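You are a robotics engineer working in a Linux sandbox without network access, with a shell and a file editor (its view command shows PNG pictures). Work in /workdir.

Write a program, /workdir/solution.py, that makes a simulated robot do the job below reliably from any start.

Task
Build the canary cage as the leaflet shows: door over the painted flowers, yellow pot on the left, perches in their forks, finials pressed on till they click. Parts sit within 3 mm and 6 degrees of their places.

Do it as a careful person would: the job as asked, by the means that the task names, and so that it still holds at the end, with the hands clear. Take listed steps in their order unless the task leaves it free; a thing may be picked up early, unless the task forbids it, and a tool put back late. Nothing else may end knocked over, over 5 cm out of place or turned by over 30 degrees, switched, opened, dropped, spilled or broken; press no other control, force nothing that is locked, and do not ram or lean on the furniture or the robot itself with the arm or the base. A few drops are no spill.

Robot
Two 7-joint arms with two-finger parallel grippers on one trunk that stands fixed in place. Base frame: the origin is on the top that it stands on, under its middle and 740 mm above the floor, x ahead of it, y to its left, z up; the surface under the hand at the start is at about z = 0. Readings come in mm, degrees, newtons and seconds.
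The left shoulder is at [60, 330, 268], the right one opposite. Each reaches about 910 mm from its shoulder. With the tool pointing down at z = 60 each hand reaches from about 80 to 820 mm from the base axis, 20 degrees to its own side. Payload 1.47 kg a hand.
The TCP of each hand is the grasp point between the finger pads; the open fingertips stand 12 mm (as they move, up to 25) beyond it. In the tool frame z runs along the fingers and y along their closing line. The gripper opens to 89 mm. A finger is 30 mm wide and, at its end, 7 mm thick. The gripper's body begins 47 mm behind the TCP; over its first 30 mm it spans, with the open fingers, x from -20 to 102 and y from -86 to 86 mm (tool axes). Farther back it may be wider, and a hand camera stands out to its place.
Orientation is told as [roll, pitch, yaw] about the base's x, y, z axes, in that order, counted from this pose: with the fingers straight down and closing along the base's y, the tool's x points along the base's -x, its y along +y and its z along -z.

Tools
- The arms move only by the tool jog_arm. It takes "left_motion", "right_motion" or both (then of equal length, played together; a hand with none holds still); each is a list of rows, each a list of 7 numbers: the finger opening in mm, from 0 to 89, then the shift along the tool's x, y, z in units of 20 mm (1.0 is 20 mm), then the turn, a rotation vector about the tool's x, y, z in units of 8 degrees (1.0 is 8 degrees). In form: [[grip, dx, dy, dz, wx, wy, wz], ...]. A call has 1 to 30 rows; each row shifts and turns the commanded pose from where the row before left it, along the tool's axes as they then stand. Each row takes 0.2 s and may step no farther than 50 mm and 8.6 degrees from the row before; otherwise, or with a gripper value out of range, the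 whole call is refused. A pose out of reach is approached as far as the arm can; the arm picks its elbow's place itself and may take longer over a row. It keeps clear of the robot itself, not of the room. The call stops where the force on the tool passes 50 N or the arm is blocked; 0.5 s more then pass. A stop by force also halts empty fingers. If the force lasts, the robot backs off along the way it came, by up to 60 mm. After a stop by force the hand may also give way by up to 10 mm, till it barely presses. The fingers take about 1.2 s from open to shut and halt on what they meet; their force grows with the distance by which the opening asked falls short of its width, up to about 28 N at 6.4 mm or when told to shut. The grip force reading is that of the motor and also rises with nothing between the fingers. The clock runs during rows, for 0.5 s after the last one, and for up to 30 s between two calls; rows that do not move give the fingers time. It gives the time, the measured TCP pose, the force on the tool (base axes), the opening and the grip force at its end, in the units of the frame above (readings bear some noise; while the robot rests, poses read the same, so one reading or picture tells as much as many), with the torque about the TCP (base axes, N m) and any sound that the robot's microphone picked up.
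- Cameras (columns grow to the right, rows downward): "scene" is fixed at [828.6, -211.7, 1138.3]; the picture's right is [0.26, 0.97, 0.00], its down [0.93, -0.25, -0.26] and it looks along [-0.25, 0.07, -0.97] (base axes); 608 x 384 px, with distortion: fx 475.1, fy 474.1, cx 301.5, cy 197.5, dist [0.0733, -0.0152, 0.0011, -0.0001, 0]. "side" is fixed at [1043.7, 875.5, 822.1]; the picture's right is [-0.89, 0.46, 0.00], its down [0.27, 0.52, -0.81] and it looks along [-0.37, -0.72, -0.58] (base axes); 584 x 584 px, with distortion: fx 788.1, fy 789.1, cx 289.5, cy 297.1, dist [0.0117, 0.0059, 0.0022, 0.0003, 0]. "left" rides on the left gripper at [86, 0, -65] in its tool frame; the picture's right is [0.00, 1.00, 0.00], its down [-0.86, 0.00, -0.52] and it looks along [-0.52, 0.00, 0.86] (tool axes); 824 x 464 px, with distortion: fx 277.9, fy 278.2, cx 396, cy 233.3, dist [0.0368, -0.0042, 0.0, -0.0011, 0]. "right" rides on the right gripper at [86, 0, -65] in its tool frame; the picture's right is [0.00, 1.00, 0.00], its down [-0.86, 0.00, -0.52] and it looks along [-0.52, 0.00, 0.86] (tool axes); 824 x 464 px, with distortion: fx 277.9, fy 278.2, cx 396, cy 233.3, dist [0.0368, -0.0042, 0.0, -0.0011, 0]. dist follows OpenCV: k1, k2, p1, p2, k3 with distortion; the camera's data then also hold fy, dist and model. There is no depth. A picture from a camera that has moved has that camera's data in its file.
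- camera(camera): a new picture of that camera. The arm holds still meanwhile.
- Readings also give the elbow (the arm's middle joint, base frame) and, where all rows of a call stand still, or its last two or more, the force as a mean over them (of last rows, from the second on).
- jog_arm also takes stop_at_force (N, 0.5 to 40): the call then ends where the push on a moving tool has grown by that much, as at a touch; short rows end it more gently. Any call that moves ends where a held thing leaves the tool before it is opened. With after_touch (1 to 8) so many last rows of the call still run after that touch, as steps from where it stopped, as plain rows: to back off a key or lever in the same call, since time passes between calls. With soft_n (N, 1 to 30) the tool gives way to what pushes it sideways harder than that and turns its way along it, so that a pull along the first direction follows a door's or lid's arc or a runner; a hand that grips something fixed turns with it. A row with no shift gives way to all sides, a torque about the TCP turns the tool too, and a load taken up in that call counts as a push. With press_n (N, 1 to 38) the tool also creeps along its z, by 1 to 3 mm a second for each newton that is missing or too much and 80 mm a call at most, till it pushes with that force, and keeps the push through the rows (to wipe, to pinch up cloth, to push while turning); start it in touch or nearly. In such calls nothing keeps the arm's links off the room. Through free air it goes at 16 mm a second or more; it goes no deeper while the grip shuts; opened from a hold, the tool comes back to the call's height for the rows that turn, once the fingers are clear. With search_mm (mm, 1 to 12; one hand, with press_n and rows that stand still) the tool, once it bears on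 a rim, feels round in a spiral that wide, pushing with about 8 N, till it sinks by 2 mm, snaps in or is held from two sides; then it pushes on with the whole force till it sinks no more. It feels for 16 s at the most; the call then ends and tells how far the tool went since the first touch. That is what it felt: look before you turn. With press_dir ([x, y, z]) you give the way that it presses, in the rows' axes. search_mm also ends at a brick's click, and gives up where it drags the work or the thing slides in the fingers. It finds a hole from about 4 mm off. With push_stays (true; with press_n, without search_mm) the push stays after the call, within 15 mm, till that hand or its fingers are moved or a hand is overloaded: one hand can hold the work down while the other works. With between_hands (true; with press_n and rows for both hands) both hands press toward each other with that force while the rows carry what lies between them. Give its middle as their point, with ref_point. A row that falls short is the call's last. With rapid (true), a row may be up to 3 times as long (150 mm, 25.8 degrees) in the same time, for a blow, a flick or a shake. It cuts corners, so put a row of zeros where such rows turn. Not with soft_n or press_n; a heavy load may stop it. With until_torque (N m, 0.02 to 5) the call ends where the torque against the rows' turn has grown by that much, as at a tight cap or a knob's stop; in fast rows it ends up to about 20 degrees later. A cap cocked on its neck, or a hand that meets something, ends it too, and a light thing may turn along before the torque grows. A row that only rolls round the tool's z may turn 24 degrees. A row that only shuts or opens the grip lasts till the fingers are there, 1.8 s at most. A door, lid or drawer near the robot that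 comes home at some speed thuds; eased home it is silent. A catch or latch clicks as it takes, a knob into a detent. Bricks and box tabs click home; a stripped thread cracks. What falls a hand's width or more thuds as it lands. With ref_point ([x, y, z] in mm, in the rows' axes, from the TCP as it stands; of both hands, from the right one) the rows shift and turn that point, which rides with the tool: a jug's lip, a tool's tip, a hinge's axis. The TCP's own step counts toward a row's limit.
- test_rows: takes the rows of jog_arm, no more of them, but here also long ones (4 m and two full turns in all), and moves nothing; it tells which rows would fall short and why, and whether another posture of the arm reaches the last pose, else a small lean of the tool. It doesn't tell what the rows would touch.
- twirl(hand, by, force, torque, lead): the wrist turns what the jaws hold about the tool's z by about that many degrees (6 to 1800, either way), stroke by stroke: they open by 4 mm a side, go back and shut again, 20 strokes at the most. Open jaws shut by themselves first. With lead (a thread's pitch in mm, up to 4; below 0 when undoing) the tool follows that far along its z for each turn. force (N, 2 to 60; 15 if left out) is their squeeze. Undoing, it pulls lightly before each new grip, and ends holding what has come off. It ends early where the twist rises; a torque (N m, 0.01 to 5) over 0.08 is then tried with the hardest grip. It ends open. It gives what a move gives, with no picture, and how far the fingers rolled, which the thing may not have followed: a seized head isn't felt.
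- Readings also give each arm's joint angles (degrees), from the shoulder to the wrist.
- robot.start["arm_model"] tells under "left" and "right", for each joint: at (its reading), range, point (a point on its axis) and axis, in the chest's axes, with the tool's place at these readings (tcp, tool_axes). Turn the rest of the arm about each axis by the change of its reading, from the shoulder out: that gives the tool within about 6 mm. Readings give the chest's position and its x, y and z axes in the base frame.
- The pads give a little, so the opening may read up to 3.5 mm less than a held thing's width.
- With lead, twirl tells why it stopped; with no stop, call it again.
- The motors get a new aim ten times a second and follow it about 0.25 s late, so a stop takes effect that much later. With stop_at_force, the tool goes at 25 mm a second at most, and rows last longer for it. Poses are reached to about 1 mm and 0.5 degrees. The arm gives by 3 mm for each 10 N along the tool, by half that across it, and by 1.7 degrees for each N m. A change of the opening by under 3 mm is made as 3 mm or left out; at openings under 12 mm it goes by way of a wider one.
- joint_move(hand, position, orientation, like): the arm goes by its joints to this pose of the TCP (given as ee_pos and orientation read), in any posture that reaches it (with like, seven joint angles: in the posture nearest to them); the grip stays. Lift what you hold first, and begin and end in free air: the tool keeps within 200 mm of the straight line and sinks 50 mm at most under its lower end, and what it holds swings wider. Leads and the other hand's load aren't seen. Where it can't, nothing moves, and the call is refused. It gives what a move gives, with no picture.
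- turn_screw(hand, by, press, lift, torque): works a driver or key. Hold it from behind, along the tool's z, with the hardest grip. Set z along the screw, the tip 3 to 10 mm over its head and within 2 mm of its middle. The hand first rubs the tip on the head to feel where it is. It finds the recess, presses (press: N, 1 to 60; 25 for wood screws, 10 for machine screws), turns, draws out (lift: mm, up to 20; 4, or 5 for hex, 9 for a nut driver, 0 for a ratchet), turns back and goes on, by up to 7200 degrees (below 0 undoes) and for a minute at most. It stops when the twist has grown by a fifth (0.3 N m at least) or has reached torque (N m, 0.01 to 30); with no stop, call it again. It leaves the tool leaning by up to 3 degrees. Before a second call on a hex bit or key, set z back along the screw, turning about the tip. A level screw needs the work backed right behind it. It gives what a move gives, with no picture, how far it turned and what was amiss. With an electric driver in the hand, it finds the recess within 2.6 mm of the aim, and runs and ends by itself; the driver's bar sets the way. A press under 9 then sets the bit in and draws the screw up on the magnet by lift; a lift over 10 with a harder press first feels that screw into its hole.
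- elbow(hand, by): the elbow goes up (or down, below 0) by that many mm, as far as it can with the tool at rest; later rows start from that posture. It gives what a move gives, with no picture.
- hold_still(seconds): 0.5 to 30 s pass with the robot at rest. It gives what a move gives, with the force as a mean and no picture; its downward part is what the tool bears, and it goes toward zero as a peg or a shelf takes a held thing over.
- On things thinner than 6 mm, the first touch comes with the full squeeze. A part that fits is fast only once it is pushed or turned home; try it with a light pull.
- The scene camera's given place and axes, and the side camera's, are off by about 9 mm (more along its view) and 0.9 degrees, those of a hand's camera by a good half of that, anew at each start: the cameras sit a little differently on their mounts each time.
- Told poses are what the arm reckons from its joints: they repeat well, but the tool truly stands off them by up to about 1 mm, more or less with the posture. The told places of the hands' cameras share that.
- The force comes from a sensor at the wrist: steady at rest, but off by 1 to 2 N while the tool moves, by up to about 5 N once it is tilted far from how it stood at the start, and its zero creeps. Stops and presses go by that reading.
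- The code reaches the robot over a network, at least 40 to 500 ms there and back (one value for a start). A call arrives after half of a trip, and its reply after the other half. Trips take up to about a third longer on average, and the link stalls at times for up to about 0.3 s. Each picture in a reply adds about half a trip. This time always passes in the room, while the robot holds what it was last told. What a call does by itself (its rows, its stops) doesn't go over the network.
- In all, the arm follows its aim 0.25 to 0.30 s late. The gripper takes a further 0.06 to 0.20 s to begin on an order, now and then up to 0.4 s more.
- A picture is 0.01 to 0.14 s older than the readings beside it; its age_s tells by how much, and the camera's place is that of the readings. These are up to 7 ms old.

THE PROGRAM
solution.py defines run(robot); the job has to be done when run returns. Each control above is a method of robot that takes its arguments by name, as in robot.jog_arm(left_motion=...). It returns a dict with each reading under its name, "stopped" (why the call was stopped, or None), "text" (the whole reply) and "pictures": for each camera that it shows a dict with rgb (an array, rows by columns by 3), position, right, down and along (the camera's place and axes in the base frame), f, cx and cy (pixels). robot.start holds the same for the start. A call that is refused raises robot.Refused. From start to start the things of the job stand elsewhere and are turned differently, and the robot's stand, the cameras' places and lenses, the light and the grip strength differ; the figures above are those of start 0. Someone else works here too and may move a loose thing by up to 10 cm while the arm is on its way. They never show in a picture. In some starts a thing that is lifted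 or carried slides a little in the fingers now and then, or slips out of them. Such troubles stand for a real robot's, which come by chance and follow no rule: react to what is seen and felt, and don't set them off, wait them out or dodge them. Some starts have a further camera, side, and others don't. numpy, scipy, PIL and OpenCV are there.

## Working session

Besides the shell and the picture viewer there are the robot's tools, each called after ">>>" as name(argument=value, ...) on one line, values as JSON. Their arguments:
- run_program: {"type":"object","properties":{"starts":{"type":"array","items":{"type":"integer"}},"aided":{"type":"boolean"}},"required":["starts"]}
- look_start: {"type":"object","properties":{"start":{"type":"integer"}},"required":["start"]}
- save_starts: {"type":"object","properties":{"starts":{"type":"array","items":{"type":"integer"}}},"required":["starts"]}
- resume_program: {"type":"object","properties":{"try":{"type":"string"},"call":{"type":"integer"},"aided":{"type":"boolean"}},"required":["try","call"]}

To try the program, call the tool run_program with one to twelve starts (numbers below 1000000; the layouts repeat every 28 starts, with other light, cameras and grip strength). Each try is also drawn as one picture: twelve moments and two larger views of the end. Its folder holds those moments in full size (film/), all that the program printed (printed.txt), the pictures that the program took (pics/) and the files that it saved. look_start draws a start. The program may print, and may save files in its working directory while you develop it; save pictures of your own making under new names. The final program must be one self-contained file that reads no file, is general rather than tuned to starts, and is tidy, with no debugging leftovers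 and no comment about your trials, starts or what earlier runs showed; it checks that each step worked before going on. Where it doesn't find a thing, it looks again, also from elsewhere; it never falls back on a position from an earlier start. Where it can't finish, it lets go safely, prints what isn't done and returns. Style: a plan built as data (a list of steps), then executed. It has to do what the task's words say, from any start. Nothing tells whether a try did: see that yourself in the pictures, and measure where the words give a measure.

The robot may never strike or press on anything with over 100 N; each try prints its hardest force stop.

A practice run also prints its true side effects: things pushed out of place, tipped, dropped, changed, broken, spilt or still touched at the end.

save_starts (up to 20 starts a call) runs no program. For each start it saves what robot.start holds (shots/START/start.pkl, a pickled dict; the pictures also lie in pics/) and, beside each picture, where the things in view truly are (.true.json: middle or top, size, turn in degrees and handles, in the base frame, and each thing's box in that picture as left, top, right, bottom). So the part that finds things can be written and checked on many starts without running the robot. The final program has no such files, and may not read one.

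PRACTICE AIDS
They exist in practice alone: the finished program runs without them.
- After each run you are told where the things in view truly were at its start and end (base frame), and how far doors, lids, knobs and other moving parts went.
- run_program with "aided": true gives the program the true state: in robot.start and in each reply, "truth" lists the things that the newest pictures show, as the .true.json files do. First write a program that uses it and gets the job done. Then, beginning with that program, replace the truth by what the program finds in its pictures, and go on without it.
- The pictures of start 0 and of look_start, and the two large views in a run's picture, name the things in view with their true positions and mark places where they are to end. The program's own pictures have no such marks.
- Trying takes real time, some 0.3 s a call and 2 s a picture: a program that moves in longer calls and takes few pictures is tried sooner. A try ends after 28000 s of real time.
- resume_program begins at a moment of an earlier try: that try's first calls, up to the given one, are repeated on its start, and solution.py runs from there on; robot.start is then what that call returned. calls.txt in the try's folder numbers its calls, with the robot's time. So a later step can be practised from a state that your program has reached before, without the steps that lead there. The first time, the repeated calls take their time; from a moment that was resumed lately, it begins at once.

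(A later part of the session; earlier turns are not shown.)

```bash
cd /workdir; cat src/a_models.py
```

```text
"""Builds the canary cage with two arms.

The parts are found by matching their known shapes and colours to camera pictures.  The job is
a list of steps (see make_plan); each step is planned against what was seen, measured again just
before the fingers close and just before the part goes in, and checked afterwards.
Lengths are in mm, angles in degrees, and a pose is a 4 x 4 matrix in the robot's base frame.
"""
import copy
import itertools
import re
from contextlib import contextmanager, suppress
from dataclasses import dataclass, field
from functools import cache, cached_property, reduce

import cv2
import numpy as np
from scipy.ndimage import gaussian_filter
from scipy.optimize import least_squares
from scipy.spatial.transform import Rotation


class Trouble(Exception):
    """Something did not go as meant; the text says what."""


class NoWay(Trouble):
    """An arm can't get to a pose; it has not moved."""


class Lost(Trouble):
    """A thing is nowhere to be seen."""


class Slipped(Trouble):
    """The part has left the fingers."""


# ------------------------------------------------------------------------------------ geometry

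X, Y, Z = 0, 1, 2
inv = np.linalg.inv


def shift(x=0.0, y=0.0, z=0.0):
    """Translation; arrays of numbers give an array of poses."""
    offset = np.stack(np.broadcast_arrays(x, y, z), -1)
    pose = np.broadcast_to(np.eye(4), offset.shape[:-1] + (4, 4)).copy()
    pose[..., :3, 3] = offset
    return pose


def turn(axis, degrees):
    """Rotation about a coordinate axis; an array of angles gives an array of poses."""
    angle = np.radians(degrees)
    pose = np.broadcast_to(np.eye(4), np.shape(angle) + (4, 4)).copy()
    i, j = (axis + 1) % 3, (axis + 2) % 3
    pose[..., i, i] = pose[..., j, j] = np.cos(angle)
    pose[..., j, i] = np.sin(angle)
    pose[..., i, j] = -np.sin(angle)
    return pose


def flat(x, y, z=0.0, yaw=0.0):
    return shift(x, y, z) @ turn(Z, yaw)


def levelled(pose):
    """The pose on the table that is nearest to this one."""
    return flat(*pose[:2, 3], 0, np.degrees(np.arctan2(pose[Y, X], pose[X, X])))


def nudge(six):
    """The pose of a translation and a rotation vector."""
    pose = shift(*six[:3])
    pose[:3, :3] = Rotation.from_rotvec(six[3:6], degrees=True).as_matrix()
    return pose


def as_six(pose):
    return np.r_[pose[:3, 3], Rotation.from_matrix(pose[:3, :3]).as_rotvec(degrees=True)]


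def apply(pose, points):
    return points @ np.swapaxes(pose[..., :3, :3], -1, -2) + pose[..., None, :3, 3]


def norm(vectors):
    return np.linalg.norm(vectors, axis=-1)


def unit(vectors):
    return vectors / np.maximum(norm(vectors), 1e-9)[..., None]


def angle_between(a, b):
    return np.degrees(np.arccos(np.clip(np.sum(unit(a) * unit(b), -1), -1, 1)))


def grid(*values):
    return np.array(list(itertools.product(*values)), float)


@dataclass
class Solid:
    """A box, or a cylinder along its z."""
    pose: np.ndarray
    half: np.ndarray
    round: bool = False

    def moved(self, pose):
        return Solid(pose @ self.pose, self.half, self.round)

    def skin(self):
        x, y, z = self.half
        ring = circle(x, 0, count=12)[:, :3] if self.round else np.vstack(
            [corners(2 * x, 2 * y, 0), rectangle(2 * x, 2 * y, 0, spacing=12)[:, :3]])
        return apply(self.pose @ shift(z=np.linspace(-z, z, 2 + int(z / 6))), ring).reshape(-1, 3)


def box(length, width, low, high, x=0.0, y=0.0):
    return Solid(shift(x, y, (low + high) / 2), np.array([length, width, high - low]) / 2)


def cylinder(radius, low, high, x=0.0, y=0.0):
    return Solid(shift(x, y, (low + high) / 2), np.array([radius, radius, (high - low) / 2]), True)


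def slices(profile, step):
    """Cylinders that make up a surface turned about z."""
    radii, heights = np.array(profile).T
    cuts = np.linspace(heights[0], heights[-1], 2 + int(np.ptp(heights) / step))
    return [cylinder(np.interp((a + b) / 2, heights, radii), a - 0.4, b + 0.4)
            for a, b in zip(cuts, cuts[1:])]


def distance_to(solids, points):
    """Signed distance from each point to the nearest solid."""
    points = np.asarray(points, np.float32)
    nearest = np.full(points.shape[:-1], 1e4, np.float32)
    for solid in solids:
        pose = solid.pose.astype(np.float32)
        x, y, z = np.moveaxis(np.abs((points - pose[:3, 3]) @ pose[:3, :3]), -1, 0)
        a, b, c = solid.half.astype(np.float32)
        x, y = (np.hypot(x, y) - a, x - 1e4) if solid.round else (x - a, y - b)
        z = z - c
        outside = np.sqrt(np.maximum(x, 0) ** 2 + np.maximum(y, 0) ** 2 + np.maximum(z, 0) ** 2)
        nearest = np.minimum(nearest, outside + np.minimum(np.maximum(np.maximum(x, y), z), 0))
    return nearest


def hidden_by(solids, points, eye, grow=-0.55):
    """Which of the points a solid hides from the eye."""
    hidden = np.zeros(len(points), bool)
    for solid in solids:
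        start = (points - solid.pose[:3, 3]) @ solid.pose[:3, :3]
        way = (eye - points) @ solid.pose[:3, :3] + 1e-9
        half = solid.half + grow
        a, b = (-half - start) / way, (half - start) / way
        enter, leave = np.minimum(a, b).max(1), np.maximum(a, b).min(1)
        if solid.round:
            size = np.sum(way[:, :2] ** 2, 1)
            middle = -np.sum(start[:, :2] * way[:, :2], 1) / size
            spread = middle ** 2 - (np.sum(start[:, :2] ** 2, 1) - half[0] ** 2) / size
            spread = np.sqrt(np.maximum(spread, 0))
            enter, leave = np.maximum(enter, middle - spread), np.minimum(leave, middle + spread)
        hidden |= np.maximum(enter, 0) < np.minimum(leave, 1)
    return hidden


# ------------------------------------------------------------------------------------- gripper

DOWN = np.diag([-1.0, 1.0, -1.0, 1.0])      # the tool at roll, pitch and yaw 0
EYE = shift(86, 0, -65) @ turn(Y, -31.15) @ turn(Z, 90)      # a hand's camera in the tool frame


def fingertip(opening):
    """How far the fingertips stand beyond the TCP."""
    return np.sqrt(55 ** 2 - (opening / 2 - 9) ** 2) - 30.04


def gripper_spheres(opening):
    """Rows of x, y, z and radius that cover the hand; the radii include a safety margin."""
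    tip, y = fingertip(opening), opening / 2
    knuckle = 42 + 0.42 * opening, -46 - 0.2 * opening
    side = [(x, y + 3.5, tip - 3.5, 4.4) for x in (-12.5, -4, 4, 12.5)]
    side += [(x, y + 7, tip - z, 8.5) for x in (-9.5, 0, 9.5) for z in (15, 26, 37)]
    side += [(x, y + 9, tip - 52, 12) for x in (-7, 7)]
    side += [(0, (y + 9 + knuckle[0]) / 2, (tip - 50 + knuckle[1]) / 2, 14), (0, *knuckle, 17)]
    side += [(x, 40, -60, 18) for x in (-9, 25)] + [(8, 24, z, 35) for z in (-77, -110, -145)]
    middle = [(85, 0, -77, 29), (55, 0, -105, 18), (-42, 0, -97, 29), (-42, 0, -124, 29),
              (0, 0, -180, 52), (0, 0, -225, 55), (0, 0, -270, 55)]
    return np.vstack([side, np.array(side) * (1, -1, 1, 1), middle])


def finger_solids(opening):
    """What the hand's own camera sees of the fingers."""
    tip, solids = fingertip(opening), []
    for sign in (-1, 1):
        solids += [box(34, 9, tip - 45, tip + 1, y=sign * (opening / 2 + 3.5)),
                   box(34, 16, tip - 60, tip - 8, y=sign * (opening / 2 + 7)),
                   box(34, 46, tip - 90, tip - 48, y=sign * (opening / 2 + 23))]
    return solids


@dataclass
class Grasp:
    tool: np.ndarray        # the tool's pose in the part's frame
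    width: float            # of the part between the pads
    opening: float          # of the fingers on their way in and out
    cost: float = 0.0
    steady: bool = True     # good enough to fit the part into the cage with


def pinch(at, width, gap, cost=0.0, steady=True):
    """The grasp that has its fingertips at the pose `at`."""
    return Grasp(at @ shift(z=-fingertip(width)), width, width + 2 * gap, cost, steady)


def from_above(x, y, z, yaw, tilt=0.0):
    """Fingers down, the camera toward `yaw`; a tilt above 0 swings the camera upward."""
    return flat(x, y, z, yaw + 180) @ DOWN @ turn(Y, tilt)


# --------------------------------------------------------------------------------- part models

SOCKETS = ((-105, -70), (105, -70), (105, 70), (-105, 70))
MAT_TOP, TRAY_FLOOR, BASE_TOP, POST_TOP, ROOF_TOP = 14.0, 27.5, 34.0, 175.0, 182.0
HALF_TURN = turn(Z, np.array([0, 180]))
ANY_TURN = turn(Z, np.arange(0, 360, 15))


def line(a, b, spacing=8.0):
    """Points along an edge, each followed by the edge's direction."""
    a, b = np.array(a, float), np.array(b, float)
    count = max(3, int(norm(b - a) / spacing))
    along = (np.arange(count)[:, None] + 1) / (count + 1)
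    return np.c_[a + (b - a) * along, np.tile(unit(b - a), (count, 1))]


def loop(corners, spacing=8.0):
    return np.vstack([line(a, b, spacing) for a, b in zip(corners, np.roll(corners, -1, 0))])


def corners(length, width, z, x=0.0, y=0.0):
    return np.array([(x + a * length / 2, y + b * width / 2, z)
                     for a, b in ((-1, -1), (1, -1), (1, 1), (-1, 1))])


def rectangle(length, width, z, x=0.0, y=0.0, spacing=8.0):
    return loop(corners(length, width, z, x, y), spacing)


def uprights(length, width, low, high, x=0.0, y=0.0, spacing=8.0):
    return np.vstack([line(p, p + (0, 0, high - low), spacing)
                      for p in corners(length, width, low, x, y)])


def circle(radius, z, x=0.0, y=0.0, count=24):
    a = np.arange(count) * 2 * np.pi / count
    return np.c_[x + radius * np.cos(a), y + radius * np.sin(a), z + 0 * a,
                 -np.sin(a), np.cos(a), 0 * a]


def marks(colour, weight, *groups):
    """Points that show a colour, or (with a weight below 0) that lie just beside it."""
    return colour, weight, np.vstack([points[:, :3] for points in groups])


@dataclass
class Model:
    """Shape and looks of one kind of thing.  Its origin is the middle of its underside."""
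    colours: tuple
    solids: list
    edges: list                                         # sharp edges, as from line()
    marks: list = field(default_factory=list)           # for finding it from afar
    profile: tuple = ()                                 # (r, z) points of a surface turned about z
    opaque: list = None                                 # where that differs from the solids
    plinth: int = 0                                     # so many of the solids are a mere mat
    rests: list = field(default_factory=lambda: [np.eye(4)])    # ways to lie on a level top
    grounds: tuple = (0.0, MAT_TOP)                     # heights of the tops it may lie on
    symmetry: np.ndarray = field(default_factory=lambda: np.eye(4)[None])
    flips: tuple = ()                                   # poses that look much the same, but are not
    grasps: list = field(default_factory=list)
    round: bool = False
    sheet: bool = False                                 # the hand that holds it sees only its edge
    tint: float = 0.8                                   # how much its colour counts at its edges
    faint: float = 0.0                                  # share of its edges that shade may hide
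    sure: float = 0.68                                  # score from which it counts as recognised
    lift: float = 30.0                                  # rise that frees it from where it is kept
    play: tuple = (2, 0.5, 2, 0.7, 2, 0.7)              # how it may shift and turn in the fingers

    @cached_property
    def spheres(self):
        """Rows of x, y, z and radius that stand for the thing while it is carried."""
        rows = []
        for solid in self.solids:
            radius = solid.half.min()
            reach = solid.half - radius
            centres = grid(*[np.linspace(-r, r, 1 + int(np.ceil(r / 11))) for r in reach])
            grown = radius * (1.1 if solid.round else 1.3)
            rows.append(np.c_[apply(solid.pose, centres), np.full(len(centres), grown)])
        return np.vstack(rows)

    @cached_property
    def skin(self):
        """Points all over its surface."""
        return np.vstack([solid.skin() for solid in self.solids])

    @cached_property
    def middle(self):
        return (self.spheres[:, :3].min(0) + self.spheres[:, :3].max(0)) / 2

    @cached_property
    def size(self):
        return 2 * (norm(self.spheres[:, :3] - self.middle) + self.spheres[:, 3]).max()


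def base_model():
    return Model(
        ('green',), [box(250, 180, 0, 34)],
        [rectangle(250, 180, 34), rectangle(172, 102, 34), rectangle(250, 180, 0, spacing=20)]
        + [rectangle(21, 21, 34, x, y, spacing=4) for x, y in SOCKETS],
        [marks('green', 1, rectangle(230, 160, 34, spacing=20), rectangle(190, 120, 34, spacing=20)),
         marks('green', -0.7, rectangle(280, 210, 25, spacing=25)),
         marks('red', -0.7, grid((-60, 0, 60), (-35, 0, 35), [34]))],
        grounds=(0.0,), symmetry=HALF_TURN, lift=0.0,
        grasps=[pinch(from_above(x, y, 27, yaw + side), 39, 8)
                for x, y, yaw in ((0, 70.5, 0), (0, -70.5, 0), (105.5, 0, 90), (-105.5, 0, 90))
                for side in (0, 180)])


def tray_model():
    walls = [box(170, 1.5, 0, 18, y=s * 49.25) for s in (-1, 1)]
    walls += [box(1.5, 100, 0, 18, x=s * 84.25) for s in (-1, 1)]
    floor = np.vstack([grid(np.linspace(-72, 72, 9), (-36, -28, 28, 36), [6]),
                       grid((-55, -20, 0, 20, 55), (-8, 8), [6])])
    beside = rectangle(196, 126, 10, spacing=16)
    return Model(
        ('sand', 'grey'),
        walls + [box(170, 100, 0, 3.5)] + [cylinder(21.5, 3.5, 12.3, x) for x in (-55, 55)],
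        [rectangle(170, 100, 18), rectangle(167, 97, 3.5)]
        + [circle(r, 12.3, x) for x in (-55, 55) for r in (19, 21.5)],
        [marks('sand', 1, floor), marks('sand', -0.8, beside),
         marks('mat', 0.2, beside), marks('mat', -0.5, floor)],
        symmetry=HALF_TURN, lift=40.0, play=(2, 0.7, 2, 3, 2, 0.7),
        grasps=[pinch(from_above(x, -48.7, 5.5, yaw), 3, 6.5, abs(x) / 20)
                for yaw in (0, 180) for x in (0, -20, 20)])


def roof_model():
    return Model(
        ('green', 'red'),
        [box(244, 174, 0, 7), box(180, 130, 7, 20), box(150, 108, 20, 35), box(110, 70, 35, 49),
         cylinder(13, 49, 74), box(28, 5, 74, 101)],
        [rectangle(244, 174, 7), rectangle(180, 130, 7, spacing=10)]
        + [circle(4, 7, x, y, 10) for x, y in SOCKETS],
        [marks('red', 0.5, grid(np.linspace(-75, 75, 6), (-50, -25, 25, 50), [20])),
         marks('green', 0.5, rectangle(220, 156, 7, spacing=22)),
         marks('green', -0.4, rectangle(270, 200, 7, spacing=25))],
        opaque=[box(244, 174, 0, 7), box(150, 106, 7, 20), box(110, 72, 20, 35),
                box(80, 44, 35, 49), cylinder(13, 49, 74)],
        symmetry=HALF_TURN, lift=50.0, play=(2, 0.7, 2, 2, 3, 2),
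        grasps=[pinch(from_above(0, 0, 57 + abs(tilt) / 6, yaw, tilt), 26, 9, abs(yaw) / 40)
                for yaw in (0, -25, 25) for tilt in (0, -15, 15)])


def about(height, turns):
    """Turns about a point on the z axis."""
    return shift(z=height) @ turns @ shift(z=-height)


def post_model():
    """The grooves are in the +x and +y faces."""
    groove = [line((5.4, -3.7, 165), (5.4, 3.7, 165))]
    groove += [line((5.4, y, 165), (10, y, 165)) for y in (-3.7, 3.7)]
    groove += [line((10, y, 28), (10, y, 165), 14) for y in (-3.7, 3.7)]
    rolls = turn(Z, np.arange(0, 360, 90))
    grasps = [pinch(from_above(0, 0, 152, yaw, tilt) @ shift(z=10), 20, 7, (tilt / 30) ** 2)
              for yaw, tilt in grid(range(0, 360, 90), range(-30, 31, 15))]
    grasps += [pinch(from_above(0, 0, z, yaw, tilt) @ shift(z=depth), 20, 6, 1 + abs(z - 70) / 60 - depth / 8, False)
               for yaw, z, (tilt, depth) in itertools.product(
                   range(0, 360, 90), (25, 55, 85, 115, 145), ((90, 7), (-90, 7), (65, 1), (-65, 1), (115, 1), (-115, 1)))]
    return Model(
        ('wood',), [box(20, 20, 0, 165), cylinder(3, 165, 184)],
        [rectangle(20, 20, 165, spacing=2.5), rectangle(20, 20, 2, spacing=2.5),
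         uprights(20, 20, 2, 165)] + groove + [edge[:, [1, 0, 2, 4, 3, 5]] for edge in groove],
        [marks('wood', 1, grid([0], [0], np.linspace(8, 158, 16))),
         marks('wood', -0.7, grid((-19, 19), (-19, 19), np.linspace(8, 158, 6)),
               grid([0], [0], (-10, -18)))],
        profile=((3, 166), (3, 180)), rests=[np.eye(4), shift(z=10) @ turn(Y, 90)],
        flips=(*rolls[1:], *about(82.5, turn(X, 180) @ rolls)),
        tint=0.3, sure=0.45, lift=36.0, play=(1.5, 0.4, 1.5, 0.5, 1, 0.7), grasps=grasps)


def panel_grasps(end, forks):
    """Grasps on a panel; the steady ones are on its top rail and let the camera see its foot."""
    grasps = []
    for yaw, x, depth, tilt in grid((0, 180), (0, 28, 48, 68), (19, 32), range(-40, 41, 10)):
        at = turn(Z, yaw) @ from_above(x, 0, 134, 0, tilt) @ shift(z=depth - 6)
        grasp = pinch(at, 6, 7, (tilt / 25) ** 2 + (x / 70) ** 2 + (depth - 19) / 60)
        eye = turn(Z, yaw) @ grasp.tool @ EYE
        foot = apply(inv(eye), np.array([[end, 0, 0]]))[0]
        on_pads = x < end - 26 and depth + abs(tilt) / 2.5 < 45
        if on_pads and eye[X, 3] > end + 8 and -0.75 < foot[Y] / foot[Z] < 0.1:
            grasps.append(grasp)
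    # By the faces, at any edge.
    for side, along, yaw, tilt in grid(range(0, 360, 90), np.linspace(-1, 1, 5), (0, 180), range(-50, 51, 25)):
        half, out = (70, end) if side % 180 else (end, 70)
        at = shift(z=70) @ turn(Y, side) @ from_above(along * (half - 14), 0, out - 6, yaw, tilt)
        grasp = pinch(at @ shift(z=8), 6, 4, 1 + abs(along) / 2 + abs(tilt) / 60, False)
        hand = gripper_spheres(grasp.opening)
        if np.all(distance_to([box(2 * end, 6, 0, 140)], apply(grasp.tool, hand[:, :3])) > hand[:, 3]):
            grasps.append(grasp)
    # Through the bars by a stile, or by a fork, for when it lies flat.
    for x, z, face, yaw, depth in grid((6 - end, end - 6), (37, 101), (90, -90), (90, -90), (1.5, 4.5)):
        at = shift(x, 0, z) @ turn(X, face) @ from_above(0, 0, -depth, yaw)
        grasps.append(pinch(at, 12, 1.7, 4 - depth / 2, False))
    for x, yaw in grid((-44, 44), (90, -90)) if forks else ():
        grasps.append(pinch(shift(x, 0, 72) @ turn(X, -90) @ from_above(0, 0, 5.5, yaw), 21, 6, 1, False))
    return grasps


def panel_model(length, forks):
    """The forks stand out of the +y face."""
    end = length / 2
    frame = [box(12, 6, 0, 140, x=s * (end - 6)) for s in (-1, 1)]
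    frame += [box(length, 6, z, z + 12) for z in (0, 62, 128)]
    holders = [box(21, 14, 63, 81, x, 10) for x in (-44, 44) if forks]
    edges = []
    for y in (-3, 3):
        edges += [line((12 - end, y, z), (end - 12, y, z)) for z in (0, 128, 140)]
        edges += [line((x, y, 3), (x, y, 137)) for x in (-end, end)]
    edges += [line((x, -3.5, z), (x, 3.5, z), 1.2) for x in (-end, end) for z in (2, 138)]
    edges += [line((x + side, 4, z), (x + side, 17, z), 2)
              for x, side, z in grid((-44, 44), (-10.5, 10.5), (63, 81)) if forks]
    edges += [line((x, y, z + 2), (x, y, z + 48), 12) for x, y, z in grid((12 - end, end - 12), (-3, 3), (12, 76))]
    edges += [line((12 - end, y, z), (end - 12, y, z), 16 if z < 60 else 6)
              for y, z in grid((-3, 3), (12, 62, 74))]
    rails = np.vstack([grid(np.linspace(6 - end, end - 6, 9), [0], (6, 68, 134)),
                       grid((6 - end, end - 6), [0], (21, 37, 53, 85, 101, 117))])
    around = apply(shift(z=70) @ turn(X, 90), rectangle(length + 20, 160, 0, spacing=30)[:, :3])
    windows = grid(np.linspace(26 - end, end - 26, 5), [0], (26, 48, 90, 114))
    spins = turn(Y, np.array([0, 180] if forks else [0, 90, 180, 270]))
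    return Model(
        ('wood',), [box(length, 6, 0, 140)] + holders, edges,
        [marks('wood', 1, rails), marks('wood', -0.6, around, windows)]
        + [marks('green', 0.45, grid((-52, -36, 36, 52), (8, 14), (66, 78)))] * forks,
        opaque=frame + holders,
        symmetry=np.eye(4)[None] if forks else HALF_TURN,
        flips=(*about(70, spins[1:]), *about(70, spins @ turn(Z, 180))[:2 * forks]),
        sheet=True, tint=0.3, sure=0.4, play=(1, 0.4, 0.7, 0.5, 0.3, 0.5),
        grasps=panel_grasps(end, forks))


def perch_model():
    """Its z runs along the stick, from the middle."""
    rolls = turn(Z, np.arange(0, 360, 10))
    return Model(
        ('bark',), [cylinder(6, -65, 65)], [circle(6, z, count=16) for z in (-65, 65)],
        [marks('bark', 1, grid([0], [0], np.linspace(-60, 60, 14))),
         marks('bark', -0.7, grid([0], (-12, 12), np.linspace(-60, 60, 7)),
               grid([0], [0], (-78, -72, 72, 78)))],
        profile=((6, -65), (6, 65)),
        rests=[shift(z=6) @ turn(Y, -90)], round=True, tint=0.5, faint=0.14,
        play=(1.5, 0.4, 1, 0.5, 1, 0.5),
        symmetry=np.vstack([rolls, turn(X, 180) @ rolls]),
        grasps=[pinch(turn(Y, 90) @ from_above(0, 0, 0, 0, tilt) @ shift(z=depth), 12, 4,
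                      (tilt / 20) ** 2 + (8 - depth) / 5)
                for tilt in (0, -12, 12, -24, 24) for depth in (7, 4)])


def lathe_grasps(width, length, gap, heights):
    """Grasps on a round part: end to end, or across it with the fingertips at one of the heights."""
    ends = shift(z=length / 2) @ turn(X, 90)
    grasps = [pinch(ends @ from_above(0, 0, -0.28 * width, yaw), length, gap, 2.5, False) for yaw in (0, 180)]
    for tilt, height, aside in grid(range(-60, 61, 15), heights, (-9, -4, 0, 4, 9)):
        cost = (height - heights[0]) / 10 + (aside / 14) ** 2 + abs(tilt) / 80
        if tilt or not aside:
            at = from_above(0, 0, height, 0, tilt) @ shift(x=aside)
            grasps.append(pinch(at, width, gap, cost, abs(tilt) <= 45))
    for tilt, depth in grid((-120, -105, -90, -75, 75, 90, 105, 120), (0.22 * width, 0.3 * width)):
        at = from_above(0, 0, heights[1], 0, tilt) @ shift(z=depth)
        grasps.append(pinch(at, width, gap, 1.2 - depth / width, False))
    return grasps


def pot_model(colour):
    return Model(
        (colour,), [cylinder(18, 0, 30)], [circle(17, 0), circle(18, 30, count=40), circle(15, 30, count=40)],
        [marks(colour, 1, circle(16, 29, count=12), circle(13, 23, count=8), circle(13, 12, count=8)),
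         marks(colour, -0.6, circle(28, 15, count=12), grid([0], [0], (-14, 44)))],
        profile=((17.3, 1), (18, 30)), opaque=slices(((17, 0), (18, 30)), 8),
        rests=[np.eye(4), shift(z=18) @ turn(Y, -90), shift(z=30) @ turn(Y, 180)],
        flips=(about(15, turn(X, 180)),),
        round=True, tint=0.2, symmetry=ANY_TURN, lift=40.0, play=(1.2, 0.5, 1.2, 0.7, 1.2, 0.7),
        grasps=lathe_grasps(36, 30, 7, (12, 16, 20)))


def finial_model():
    profile = (8.7, 0), (8.4, 14), (6, 18.3), (7.3, 21.5), (0.6, 29)
    return Model(
        ('white',), [cylinder(9, 0, 17), cylinder(6, 17, 28)], [circle(4, 0, count=12)],
        [marks('white', 1, grid((-4, 4), (-4, 4), (3, 8, 13)), grid([0], [0], (19, 23))),
         marks('white', -0.8, circle(15, 8, count=10), circle(12, 24, count=6),
               grid([0], [0], (-8, 36)))],
        profile=profile, opaque=slices(profile, 1.5),
        rests=[np.eye(4), shift(z=9) @ turn(Y, -90)], round=True, symmetry=ANY_TURN, lift=40.0,
        flips=(about(13, turn(X, 180)),), faint=0.14, play=(0.8, 0.4, 0.8, 1, 0.8, 0.7),
        grasps=lathe_grasps(18, 29, 5, (3, 6, 9)))


def fingers_model():
    """The outlines of the wide open fingertips, in the tool frame."""
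    edges = [line((13.1, s * 47, 12), (13.1, s * 52, 12), 0.5) for s in (-1, 1)]
    edges += [line((-6, s * 44.95, 11), (11, s * 44.95, 11), 1.5) for s in (-1, 1)]
    return Model(('black',), [], edges)


FINGERS = fingers_model()
POST, PERCH, FINIAL = post_model(), perch_model(), finial_model()
LONG_PANEL, END_PANEL = panel_model(197, True), panel_model(127, False)

# The kit board: a mat with racks that keep the wooden parts.
RACKED = (
    [(f'post {i + 1}', POST, flat(25 - 55 * i, 118, MAT_TOP, 90)) for i in range(4)]
    + [('back panel', LONG_PANEL, flat(-50, -40, MAT_TOP, -90)),
       ('end panel 1', END_PANEL, flat(-148, -5, MAT_TOP, 90)),
       ('end panel 2', END_PANEL, flat(-100, -5, MAT_TOP, 90)),
       ('door panel', LONG_PANEL, flat(5, -40, MAT_TOP, 90))]
    + [(f'perch {i + 1}', PERCH, flat(55 + 43 * i, -70, 28, 90) @ turn(Y, -90)) for i in range(2)])


def board_model():
    racks = [(201, 36, 34, -57.5, 118), (23, 138, 28, -148, -5), (23, 138, 28, -100, -5),
             (23, 208, 28, -50, -40), (23, 208, 28, 5, -40)]
    cradles = [box(21, 8, MAT_TOP, 28, x, -70 + y) for x in (55, 98) for y in (-45, 45)]
    bare = np.vstack([grid((120, 140, 160), np.linspace(-140, 140, 8), [MAT_TOP]),
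                      grid((-160, -120, -80), (-140, -100), [MAT_TOP])])
    return Model(
        ('mat', 'wood'),
        [box(340, 300, 0, MAT_TOP)] + [box(a, b, MAT_TOP, z, x, y) for a, b, z, x, y in racks]
        + cradles,
        [rectangle(340, 300, MAT_TOP)] + [rectangle(*rack, spacing=12) for rack in racks],
        [marks('mat', 0.6, bare), marks('mat', -0.6, rectangle(366, 326, 7, spacing=30)),
         marks('wood', 0.4, *[rectangle(a - 8, b - 8, z, x, y, 40) for a, b, z, x, y in racks])],
        tint=0.5, plinth=1, grounds=(0.0,))


def mat_model():
    """The mat on which roof, tray and finials are laid out."""
    top = grid(np.linspace(-160, 160, 12), np.linspace(-130, 130, 10), [12])
    return Model(
        ('mat',), [box(340, 280, 0, MAT_TOP)], [rectangle(340, 280, MAT_TOP)],
        [marks('mat', 2.5, top), marks('table', -0.6, top, rectangle(325, 265, 12, spacing=12)),
         marks('mat', -1, rectangle(366, 306, 7, spacing=20))],
        grounds=(0.0,), symmetry=HALF_TURN)


def leaflet_model():
    """A sloping sheet on a flat foot; it may also have tipped over backward."""
    slope = shift(z=3.5) @ turn(X, 61.2)
    columns, rows = np.array([-153, -51, 51, 153]), np.array([45, 132, 218])
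    margins = np.vstack([grid(np.r_[columns - 46, 204], range(12, 290, 30), [0]),
                         grid(columns, (6, 96, 185, 292), [0])])
    return Model(
        ('paper',), [box(430, 309, -12, 4, y=151.5).moved(slope), box(430, 200, -4, 6, y=96)],
        [loop(apply(slope, corners(421, 303, 0, y=151.5)), 12), rectangle(421, 189, 3, y=94.5, spacing=12)],
        [marks('paper', 0.6, apply(slope, margins)),
         marks('paper', -0.3, apply(slope, grid(columns, rows, [0]))),
         marks('paper', -0.6, apply(slope, rectangle(456, 335, 0, y=151.5, spacing=30)[:, :3])),
         marks('red', 0.2, apply(slope, grid((128, 140, 166, 178), (30, 45, 60), [0])))],
        opaque=[box(421, 303, -2, 0, y=151.5).moved(slope), box(421, 189, 0, 3, y=94.5)],
        rests=[np.eye(4), shift(z=203) @ turn(X, -103)], grounds=(0.0,), tint=0.3)


class Part:
    """One thing in the room.  It rides on its holder: another part, an arm or nothing."""

    def __init__(self, name, model):
        self.name, self.model = name, model
        self.holder = self.local = None
        self.trace = None       # once it is lost: the pose that it last had

    @property
    def known(self):
        return self.local is not None

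    @property
    def pose(self):
        return self.local if self.holder is None else self.holder.pose @ self.local

    @pose.setter
    def pose(self, pose):
        self.local = pose if self.holder is None else inv(self.holder.pose) @ pose

    def put(self, pose, holder=None):
        self.holder = holder
        self.pose = pose

    def lose(self):
        if self.known:
            self.trace = self.pose
        self.holder = self.local = None

    @property
    def middle(self):
        return apply(self.pose, self.model.middle[None])[0]

    @property
    def bottom(self):
        return apply(self.pose, self.model.skin)[:, Z].min()

    def solids(self, opaque=False):
        pose = self.pose
        return [s.moved(pose) for s in (opaque and self.model.opaque or self.model.solids)]
```

```bash
cd /workdir; cat src/c_arm.py; cat dev/z_log.py
```

```text
# ---------------------------------------------------------------------------------------- arms

UPPER_ARM, FOREARM, HAND = (52.5, 0, 293), (-77.5, 0, 342.5), (-76, 0, 246.8)
JOINT_LOW = np.array([-150, -70, -1, 43, -150, 14, -166])
JOINT_HIGH = np.array([150, 100, 1, 162, 150, 150, 166])
SAG = 30.0          # how far a carried part may slide down in the fingers unseen
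HOP = np.array([40, 30, 30, 40, 60, 40, 100])      # longest step of each joint in one free move
# Spheres that cover the upper arm and the forearm, each in the frame of its link.
UPPER_SPHERES = np.array([(10, 0, 90, 68), (25, 0, 140, 70), (42, 0, 190, 62), (52, 0, 293, 72)])
FOREARM_SPHERES = np.array([(-40, 0, 70, 66), (-77, 0, 150, 55), (-77, 0, 250, 55), (-77, 0, 342, 68)])


class Kinematics:
    """One arm with its third joint at zero, which keeps the elbow up."""

    def __init__(self, shoulder):
        self.shoulder = np.array(shoulder, float)

    def links(self, q):
        """Poses of upper arm, forearm and tool."""
        upper = shift(*self.shoulder) @ turn(Z, q[..., 0]) @ turn(Y, q[..., 1]) @ turn(Z, q[..., 2])
        fore = upper @ shift(*UPPER_ARM) @ turn(Y, q[..., 3])
        wrist = fore @ shift(*FOREARM) @ turn(Z, q[..., 4]) @ turn(Y, q[..., 5])
        return upper, fore, wrist @ shift(*HAND) @ turn(Z, q[..., 6] + 180)

    def tool(self, q):
        return self.links(q)[2]

    def joints(self, tools, slack=0.0):
        """Joint angles for tool poses, and whether each is well within reach."""
        one, two = norm(UPPER_ARM), norm(FOREARM)
        lean_one, lean_two = (np.arctan2(link[X], link[Z]) for link in (UPPER_ARM, FOREARM))
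        axis = tools[..., :3, Z]
        flange = tools[..., :3, 3] - HAND[Z] * axis - self.shoulder
        forearm = unit(flange * (1, 1, 0))
        for _ in range(14):
            wrist = flange + HAND[X] * unit(forearm - axis * np.sum(forearm * axis, -1)[..., None])
            bend = np.arccos(np.clip((norm(wrist) ** 2 - one ** 2 - two ** 2) / (2 * one * two), -1, 1))
            swing = np.arctan2(wrist[..., Y], wrist[..., X])
            pitch = (np.arctan2(norm(wrist[..., :2]), wrist[..., Z]) - lean_one
                     - np.arctan2(two * np.sin(bend), one + two * np.cos(bend)))
            elbow = bend + lean_one - lean_two
            out = np.sin(pitch + elbow)
            forearm = 0.2 * forearm + 0.8 * np.stack(
                [out * np.cos(swing), out * np.sin(swing), np.cos(pitch + elbow)], -1)
        fore = turn(Z, np.degrees(swing)) @ turn(Y, np.degrees(pitch + elbow))
        m = np.swapaxes(fore, -1, -2) @ tools @ turn(Z, 180)
        q = np.degrees(np.stack([
            swing, pitch, 0 * swing, elbow, np.arctan2(m[..., 1, 2], m[..., 0, 2]),
            np.arccos(np.clip(m[..., 2, 2], -1, 1)), np.arctan2(m[..., 2, 1], -m[..., 2, 0])], -1))
        reached = norm(self.tool(q)[..., :3, 3] - tools[..., :3, 3]) < 0.5
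        return q, reached & np.all((q >= JOINT_LOW - slack) & (q <= JOINT_HIGH + slack), -1)

    def cover(self, q, hand_spheres):
        """Centres and radii of the spheres that cover the arm with its hand."""
        sets = UPPER_SPHERES, FOREARM_SPHERES, hand_spheres
        points = np.concatenate([apply(link, s[:, :3]) for link, s in zip(self.links(q), sets)], -2)
        return points, np.broadcast_to(np.concatenate([s[:, 3] for s in sets]), points.shape[:-1])

    def clearance(self, q, hand_spheres, solids):
        """Smallest gap between the solids and the arm with its hand, for each row of q."""
        points, radii = self.cover(q, hand_spheres)
        gaps = points[..., Z] - radii
        for solid in solids:
            reach = np.abs(solid.pose[:3, :3]) @ solid.half + 30
            near = np.all(np.abs(points - solid.pose[:3, 3]) < reach + radii[..., None], -1)
            gaps[near] = np.minimum(gaps[near], distance_to([solid], points[near]) - radii[near])
        return gaps.min(-1)

    @staticmethod
    def strain(q):
        """A cost for postures that are stretched, twisted or near a singular wrist."""
        return ((np.maximum(66 - q[..., 3], 0) / 18) ** 2 + (np.maximum(35 - q[..., 5], 0) / 15) ** 2
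                + (np.maximum(np.abs(q[..., 6]) - 130, 0) / 45) ** 2 + (q[..., 6] / 400) ** 2)

    def strain_at(self, tools):
        """The strain at each of some tool poses; it is infinite out of reach."""
        q, reached = self.joints(tools, slack=3)
        return np.where(reached, self.strain(q), np.inf)

    def climb(self, q, height):
        """Joint angles that lift the tool to a height, drawing it in where reach runs out."""
        tool, path = self.tool(q), [q]
        inward = unit((self.shoulder - tool[:3, 3]) * (1, 1, 0))
        while tool[Z, 3] < height - 1:
            draws = np.arange(0, 80, 6.0)[:, None] * inward + (0, 0, min(30, height - tool[Z, 3]))
            options = shift(*draws.T) @ tool
            angles, reached = self.joints(options)
            reached &= np.abs(angles - path[-1]).max(1) < 45
            if not reached.any():
                break
            tool = options[reached.argmax()]
            path.append(angles[reached.argmax()])
        return path

    def fill(self, waypoints):
        """The way through some joint angles, in steps that fit into one row of motion."""
        path = [waypoints[0]]
        for a, b in zip(waypoints, waypoints[1:]):
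            tools = self.tool(np.linspace(a, b, 13))
            travel = norm(np.diff(tools[:, :3, 3], axis=0)).max() * 12
            spin = max(norm(as_six(step)[3:]) for step in inv(tools[:-1]) @ tools[1:]) * 12
            count = int(np.ceil(max(travel / 32, spin / 7, np.abs(b - a).max() / 10)))
            path += list(np.linspace(a, b, count + 1)[1:])

    def route(self, start, goal, spheres, solids, sag=0.0, margin=14.0):
        """A clear way between two postures, as postures going up, across and down; or None."""
        def clear(waypoints, gap, hand=spheres):
            path = self.fill(waypoints)
            dense = np.vstack([path, (path[1:] + path[:-1]) / 2])
            return self.clearance(dense, hand, solids).min() >= gap

        sagging = np.vstack([spheres, spheres + (*(-sag * self.tool(start)[Z, :3]), 0)]) if sag else spheres
        tight = np.minimum(self.clearance(np.array([start, goal]), spheres, solids) - 2, margin)
        lowest = min(self.tool(start)[Z, 3], self.tool(goal)[Z, 3])
        for height in np.arange(lowest, 520, 40):
            up, down = self.climb(start, height), self.climb(goal, height)[::-1]
            if not (clear(up, min(tight[0], 4)) and clear(down, min(tight[1], 4))):
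                continue
            drawn_in = (up[-1] + down[0]) / 2
            drawn_in[[1, 3, 4, 5]] = -10, 85, 0, 105
            for across in ([up[-1], down[0]], [up[-1], drawn_in, down[0]]):
                if clear(across, margin, sagging):
                    return up, across, down
        return None


def between(start, goal, step, spin):
    """Poses along the straight way from start to goal, both included."""
    change = as_six(inv(start) @ goal)
    count = max(1, int(np.ceil(max(norm(change[:3]) / step, norm(change[3:]) / spin))))
    return np.array([start @ nudge(change * i / count) for i in range(count + 1)])


class Link:
    """Makes the calls to the robot and keeps its newest readings."""

    def __init__(self, robot):
        self.robot, self.reading = robot, robot.start
        self.clicked = False        # whether something was heard to click home

    def call(self, control, **arguments):
        try:
            self.reading = getattr(self.robot, control)(**arguments)
        except self.robot.Refused as refusal:
            raise NoWay(f'the robot refused {control}: {refusal}') from None
        self.clicked |= bool(re.search('heard:.*(snap|click)', self.reading['text']))
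        return self.reading

    def picture(self, camera):
        return self.robot.camera(camera=camera)['pictures'][camera]


class Arm(Kinematics):
    """One arm of the robot, with its gripper and its camera."""

    def __init__(self, link, side):
        start = link.robot.start
        super().__init__(np.add(start['arm_model'][side]['point'][0], start['chest position']))
        self.link, self.side = link, side
        self.aim, self.opening = self.pose, 89.0        # as last asked for
        self.correction = np.zeros(CAST.stop)       # of its camera
        self.load, self.held = None, 0.0    # the part in its fingers, and their opening on it
        self.gripped = None                 # the pose in which the fingers took it
        sign = np.sign(self.shoulder[Y])
        self.mirror = np.array([-sign, 1, -sign, 1, -sign, 1, -sign])
        self.parking = from_above(320, 460 * sign, 430, 30 * sign)

    def read(self, name):
        return np.array(self.link.reading[f'{self.side}_{name}'], float)

    @property
    def pose(self):
        pose = shift(*self.read('ee_pos'))
        pose[:3, :3] = Rotation.from_euler('xyz', self.read('orientation'), degrees=True).as_matrix()
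        return pose @ DOWN

    @property
    def pads(self):
        """The frame in which a held part may slide: between the pads, with its z as steep as can be."""
        pose = self.pose @ shift(z=16)
        return pose @ turn(Y, np.degrees(np.arctan2(-pose[Z, X], -pose[Z, Z])))

    @property
    def posture(self):
        return self.joints(self.pose)[0]

    @property
    def width(self):
        return float(self.read('grip_width'))

    @property
    def holding(self):
        return self.width > (2 * self.opening + self.held) / 3

    @property
    def spheres(self):
        if self.load is None:
            return gripper_spheres(self.width)
        return loaded_spheres(self.load.model, self.load.local, self.width)

    def solids(self):
        """The arm as an obstacle for the other one."""
        return [Solid(shift(*centre), np.full(3, 0.9 * radius), True)
                for centre, radius in zip(*self.cover(self.posture, gripper_spheres(self.width)))]

    def look(self):
        self.link.call('hold_still', seconds=0.5)
        return View(self.link.picture(self.side), self.correction, self.pose, self.width)

    def move(self, control, aim, **arguments):
        """Makes a call that moves the arm to a pose; tells whether it was stopped on the way."""
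        stopped = self.link.call(control, **arguments)['stopped']
        astray = norm((self.pose - aim)[:3, 3]) > 6
        self.aim = self.pose if stopped or astray or 'press_n' in arguments else aim
        if self.load is not None and not self.holding:
            raise Slipped(f'it slipped out of the {self.side} hand')
        if stopped and not {'stop_at_force', 'press_n'} & set(arguments):
            raise Trouble(f'the {self.side} arm was stopped: {stopped}')
        return bool(stopped)

    def follow(self, poses, **options):
        """Moves through poses, one row of motion for each; tells whether a touch ended that."""
        for first in range(0, len(poses), 30):
            way = np.array([self.aim, *poses[first:first + 30]])
            rows = [[self.opening, *(as_six(step) / (20, 20, 20, 8, 8, 8)).tolist()]
                    for step in inv(way[:-1]) @ way[1:]]
            if self.move('jog_arm', way[-1], **{f'{self.side}_motion': rows}, **options):
                return True
        return False

    def glide(self, goal, step=25.0, guard=None):
        """Goes straight to a pose.  With a guard (N), a touch ends the move and True is returned."""
        poses = between(self.aim, goal, step, 5.0)[1:]
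        if not self.joints(poses, slack=7)[1].all():
            raise NoWay(f'the {self.side} arm does not reach that far')
        return self.follow(poses, **({'stop_at_force': guard} if guard else {}))

    def carry(self, pose, step=25.0, guard=None):
        """Like glide, but to a pose of the part in the fingers."""
        return self.glide(pose @ inv(self.load.local), step, guard)

    def rise(self, height):
        self.follow(self.tool(self.fill(self.climb(self.posture, height))[1:]))

    def above(self, tool, rise):
        """The pose over another from which the hand comes down to that."""
        posture, reached = self.joints(tool, slack=3)
        return self.tool(self.climb(posture, tool[Z, 3] + rise)[-1]) if reached else tool

    def grip(self, opening):
        opening = float(np.clip(opening, 0, 89))
        if opening != self.opening:
            self.opening = opening
            self.follow([self.aim] * 3)

    def swing(self, posture):
        """Goes to a posture by the joints, through free air."""
        pose = self.tool(posture)
        angles = Rotation.from_matrix((pose @ DOWN)[:3, :3]).as_euler('xyz', degrees=True)
        self.move('joint_move', pose, hand=self.side, position=pose[:3, 3].tolist(),
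                  orientation=angles.tolist(), like=(posture * self.mirror).tolist())

    def travel(self, goal, solids):
        """Goes to a pose by a clear way."""
        posture, reached = self.joints(goal, slack=3)
        ways = (self.route(self.posture, posture, self.spheres, solids, sag)
                for sag in ((0,) if self.load is None else (SAG, 0)))
        way = reached and next(filter(None, ways), None)
        if not way:
            raise NoWay(f'the {self.side} arm has no clear way')
        up, across, down = way
        self.follow(self.tool(self.fill(up)[1:]))
        for a, b in zip(across, across[1:]):
            hops = int(np.ceil(np.max(np.abs(b - a) / HOP)))
            for hop in np.linspace(a, b, hops + 1)[1:]:
                self.swing(hop)
        self.follow(self.tool(self.fill(down)[1:]))


# ======================= dev only =======================
import sys as _sys, time as _time, pickle as _pickle, os as _os, traceback as _tb
np.set_printoptions(precision=1, suppress=True, linewidth=200)
_L = open('log.txt', 'w'); _S = {'n': 0, 'pic': 0, 'b': None, 'ov': 0}
_FITS = open('fits.pkl', 'wb')
def _log(*a): print(*a, file=_L, flush=True)
def _desc(p): return '(%.1f %.1f %.1f|%.1f|%s)' % (*p[:3, 3], np.degrees(np.arctan2(p[1, 0], p[0, 0])), np.round(p[:3, 2], 2).tolist())
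def _name(model):
    for p in _S['b'].parts.values():
        if p.model is model: return p.name.split()[0] if model in () or p.name[-1].isdigit() else p.name
    return '?'
_call = Link.call
def _c(self, control, **k):
    _S['n'] += 1
    r = _call(self, control, **k)
    side = k.get('hand') or ('left' if 'left_motion' in k else 'right' if 'right_motion' in k else None)
    if side:
        n = len(k.get(side + '_motion', []))
        opt = {a: b for a, b in k.items() if a in ('stop_at_force', 'press_n', 'search_mm', 'soft_n')}
        snd = [l[:120] for l in r['text'].split('\n') if 'heard' in l]
        if 'press_n' in k: open('press.txt', 'a').write(r['text'] + '\n\n')
        _log('   #%d t%.0f %s %s%s %s w%.1f F%s j3=%.0f' % (_S['n'], r['time'], control[:3], side[0], n or '', np.array(r[side + '_ee_pos']), r[side + '_grip_width'], np.array(r[side + '_contact_force']), r[side + '_joint angles'][2]), opt or '', r['stopped'] or '', snd or '')
    return r
Link.call = _c
def _p(self, camera):
    _S['n'] += 1; _S['pic'] += 1
    r = self.robot.camera(camera=camera); _S['truth'] = r.get('truth')
    pic = r['pictures'][camera]; pic['n'] = _S['n']; pic['k'] = _S['pic']
    return pic
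Link.picture = _p
def _truth(model, pose):
    T = _S.get('truth'); T = T.get('things') if isinstance(T, dict) else T
    if not T: return ''
    P = np.vstack([apply(s.pose, grid(*[(-h, h) for h in s.half])) for s in model.solids]); c = apply(pose, ((P.min(0) + P.max(0)) / 2)[None])[0]
    t = min(T, key=lambda t: norm(t['centre'] - c))
    return 'T%s t%s' % (t['centre'] - c, t['tilt']) if norm(t['centre'] - c) < 30 else ''
_vi = View.__init__
def _v(self, picture, correction, *a): _vi(self, picture, correction, *a); self.cast = correction[9:].copy()
View.__init__ = _v
_fit = fit
def fit(views, model, pose, solids, spread, frame=None, riders=()):
    t = _time.process_time(); r = _fit(views, model, pose, solids, spread, frame, riders)
    who = _sys._getframe(1).f_code.co_name; up = _sys._getframe(2).f_code.co_name
    if who[0] == '<': who, up = up, _sys._getframe(3).f_code.co_name
    if who == 'measure': who, up = (up, _sys._getframe(4).f_code.co_name)
    if who == 'measure_load': who += str(_sys._getframe(1).f_locals.get('slide', [0])[0])
    if who not in ('scored', 'calibrate') or 'self' in _sys._getframe(1).f_locals:
        fr = shift(*apply(pose, model.middle[None])[0]) if frame is None else frame
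        _log('  fit %s<%s %s pics%s sup %.2f n%d d%s -> %s %.1fs' % (who, up, _name(model), [v.picture['n'] for v in views], r.support, r.count, as_six(inv(fr) @ r.pose @ inv(pose) @ fr), _desc(r.pose), _time.process_time() - t), _truth(model, r.pose))
        _pickle.dump(dict(who=who, up=up, name=_name(model), pose=pose, solids=[(s.pose, s.half, s.round) for s in solids], spread=spread, frame=frame, riders=[(_name(m), l) for m, l in riders], views=[(v.picture['n'], v.picture['k'], np.r_[v.correction, getattr(v, 'cast', (0, 0))], v.tool, getattr(v, 'opening', 89)) for v in views], out=r.pose, sup=r.support), _FITS); _FITS.flush()
        if _OVERLAYS and views:
            _S['ov'] += 1; v = views[-1]; im = cv2.resize(v.picture['rgb'][..., ::-1], None, fx=2, fy=2, interpolation=cv2.INTER_CUBIC); us = []
            for m, l in [(model, np.eye(4)), *riders]:
                E = Edges(v, m, r.pose @ l, solids).scan(4); o, w = E.match(.6); us += list(E.pixels)
                for u, ww in zip(E.pixels, w): cv2.circle(im, tuple(int(round(((a + .5) * 2 - .5) * 8)) for a in u), 8, (255, 0, 255) if ww > .4 else (0, 255, 255), -1, cv2.LINE_AA, 3)
            if us:
                lo = np.maximum(np.min(us, 0) * 2 - 70, 0).astype(int); hi = (np.max(us, 0) * 2 + 70).astype(int); im = im[lo[1]:hi[1], lo[0]:hi[0]]
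            _os.makedirs('ov', exist_ok=True); cv2.imwrite('ov/%04d_%s_%s.jpg' % (v.picture['n'], who, _name(model).replace(' ', '')), im)
    return r
_rec = recognise
def recognise(views, model, solids, near, radius, *a, **k):
    t = _time.process_time(); r = _rec(views, model, solids, near, radius, *a, **k)
    _log('  recognise %s pics%s r%d' % (_name(model), [v.picture['n'] for v in views], radius), *['%.2f/%.2f/%d%s' % (s, f.support, f.count, _desc(f.pose)) for s, f in r[:3]], '%.1fs' % (_time.process_time() - t))
    return r
_cal = calibrate
def calibrate(*a):
    r = _cal(*a); _log('  calibrate', np.round(r[0], 2).tolist(), _desc(r[1]), '%.2f' % r[2]); return r
_cc = colour_cast
def colour_cast(*a):
    r = _cc(*a); _log('  cast', np.round(r, 2).tolist()); return r
_flo = flower_contrast
def flower_contrast(*a):
    r = _flo(*a); _log('  flowers', r); return r
_pl = plan_leg
def plan_leg(arms, part, *a, **k):
    t = _time.process_time(); r = _pl(arms, part, *a, **k)
    first = r
    while True:
        _log(' LEG', part.name, r and '%s %s c%.1f at%s z%s %s>%s' % (r.arm.side, 'relay' if r.relay else 'final' if r.seat.final else 'rest', r.cost, r.grasp.tool[:3, 3], np.round(r.grasp.tool[:3, 2], 2).tolist(), _desc(r.source), _desc(r.goal)), '%.1fs' % (_time.process_time() - t))
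        r = r and r.relay
        if not r: return first
_rng = np.random.default_rng()
_tk = Builder.take
def _take(self, part, leg):
    _tk(self, part, leg)
    kind = part.name.split()[-1] if not part.name[-1].isdigit() else part.name.split()[-2]
    n = _S.setdefault('drops', {})
    if _rng.random() < _DROPS.get(kind, 0) and n.get(kind, 0) < 2 and part.name not in n and part is not self.base:
        n[kind] = n.get(kind, 0) + 1; n[part.name] = 1
        _S['drop'] = _rng.integers(1, 14)
_fo = Arm.follow
def _follow(self, poses, **o):
    if self.load is not None and _S.get('drop') and not o and len(poses) > 1 and norm((poses[-1] - self.aim)[:3, 3]) > 20:
        if _S['drop'] <= len(poses):
            k = _S.pop('drop'); _fo(self, poses[:k]); load, op = self.load, self.opening
            _log(' !! DEV DROP', load.name, _desc(load.pose)); self.load = None
            self.grip(self.width + 5); self.load = load; self.grip(op)
            return _fo(self, poses[k:])
        _S['drop'] -= len(poses)
    return _fo(self, poses, **o)
Builder.take = _take; Arm.follow = _follow
_lo = Builder.lower
def _lower(self, *a): _S.pop('drop', None); return _lo(self, *a)
Builder.lower = _lower
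_ti = Trouble.__init__
def _t(self, *a): _ti(self, *a); _log(' !!', type(self).__name__, *a)
Trouble.__init__ = _t
def _wrap(name):
    f = getattr(Builder, name)
    def g(self, *a, **k):
        _log(' >', name); r = f(self, *a, **k)
        if r is not None: _log(' <', name, r)
        return r
    setattr(Builder, name, g)
for _n in ('take', 'put', 'lower', 'sits_right', 'locate', 'recover', 'verify', 'find_again', 'hand_over', 'set_down', 'look_across', 'aim'):
    if hasattr(Builder, _n): _wrap(_n)
def _state(b):
    nm = lambda h: None if h is None else getattr(h, 'name', None) or h.side
    return dict(parts={n: (nm(p.holder), p.local, {k: v for k, v in vars(p).items() if k not in ('name', 'model', 'holder', 'local')}) for n, p in b.parts.items()}, arms=[(a.correction, a.opening, a.shoulder) for a in b.arms], scene=b.scene_correction, n=_S['n'])
def run(robot):
    first = 0
    if _RESUME:
        st = _pickle.loads(_RESUME); first = st['index']; _S['n'] = st['n']
        robot.start.setdefault('arm_model', {s: {'point': [a[2] - robot.start['chest position']]} for s, a in zip(('left', 'right'), st['arms'])})
    b = _S['b'] = Builder(robot); plan = make_plan(b)
    if _RESUME:
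        for n, (h, l, more) in st['parts'].items(): b.parts[n].holder, b.parts[n].local = b.parts.get(h), l; vars(b.parts[n]).update(more)
        for a, (c, o, _) in zip(b.arms, st['arms']): a.correction, a.opening = np.r_[c, 0, 0][:11], o
        b.scene_correction = np.r_[st["scene"], 0, 0][:11]
    t0 = _time.time(); _os.makedirs('st', exist_ok=True)
    for index, (text, action, arguments) in list(enumerate(plan))[first:_LAST]:
        if index in _SKIP: continue
        _log('== %d %s  call %d  real %.0f' % (index, text, _S['n'], _time.time() - t0))
        _pickle.dump({**_state(b), 'index': index}, open('st/%d.pkl' % index, 'wb'))
        try: action(*arguments)
        except Trouble as trouble:
            print('Stopped at', text, ':', trouble); _log('== 99 stand down call 0 real 0'); b.stand_down(); return
        except Exception:
            _log(_tb.format_exc()); print('CRASH', text, _tb.format_exc()[-300:]); return
    print('built', _S['n'], 'calls', round(_time.time() - t0), 's')
```

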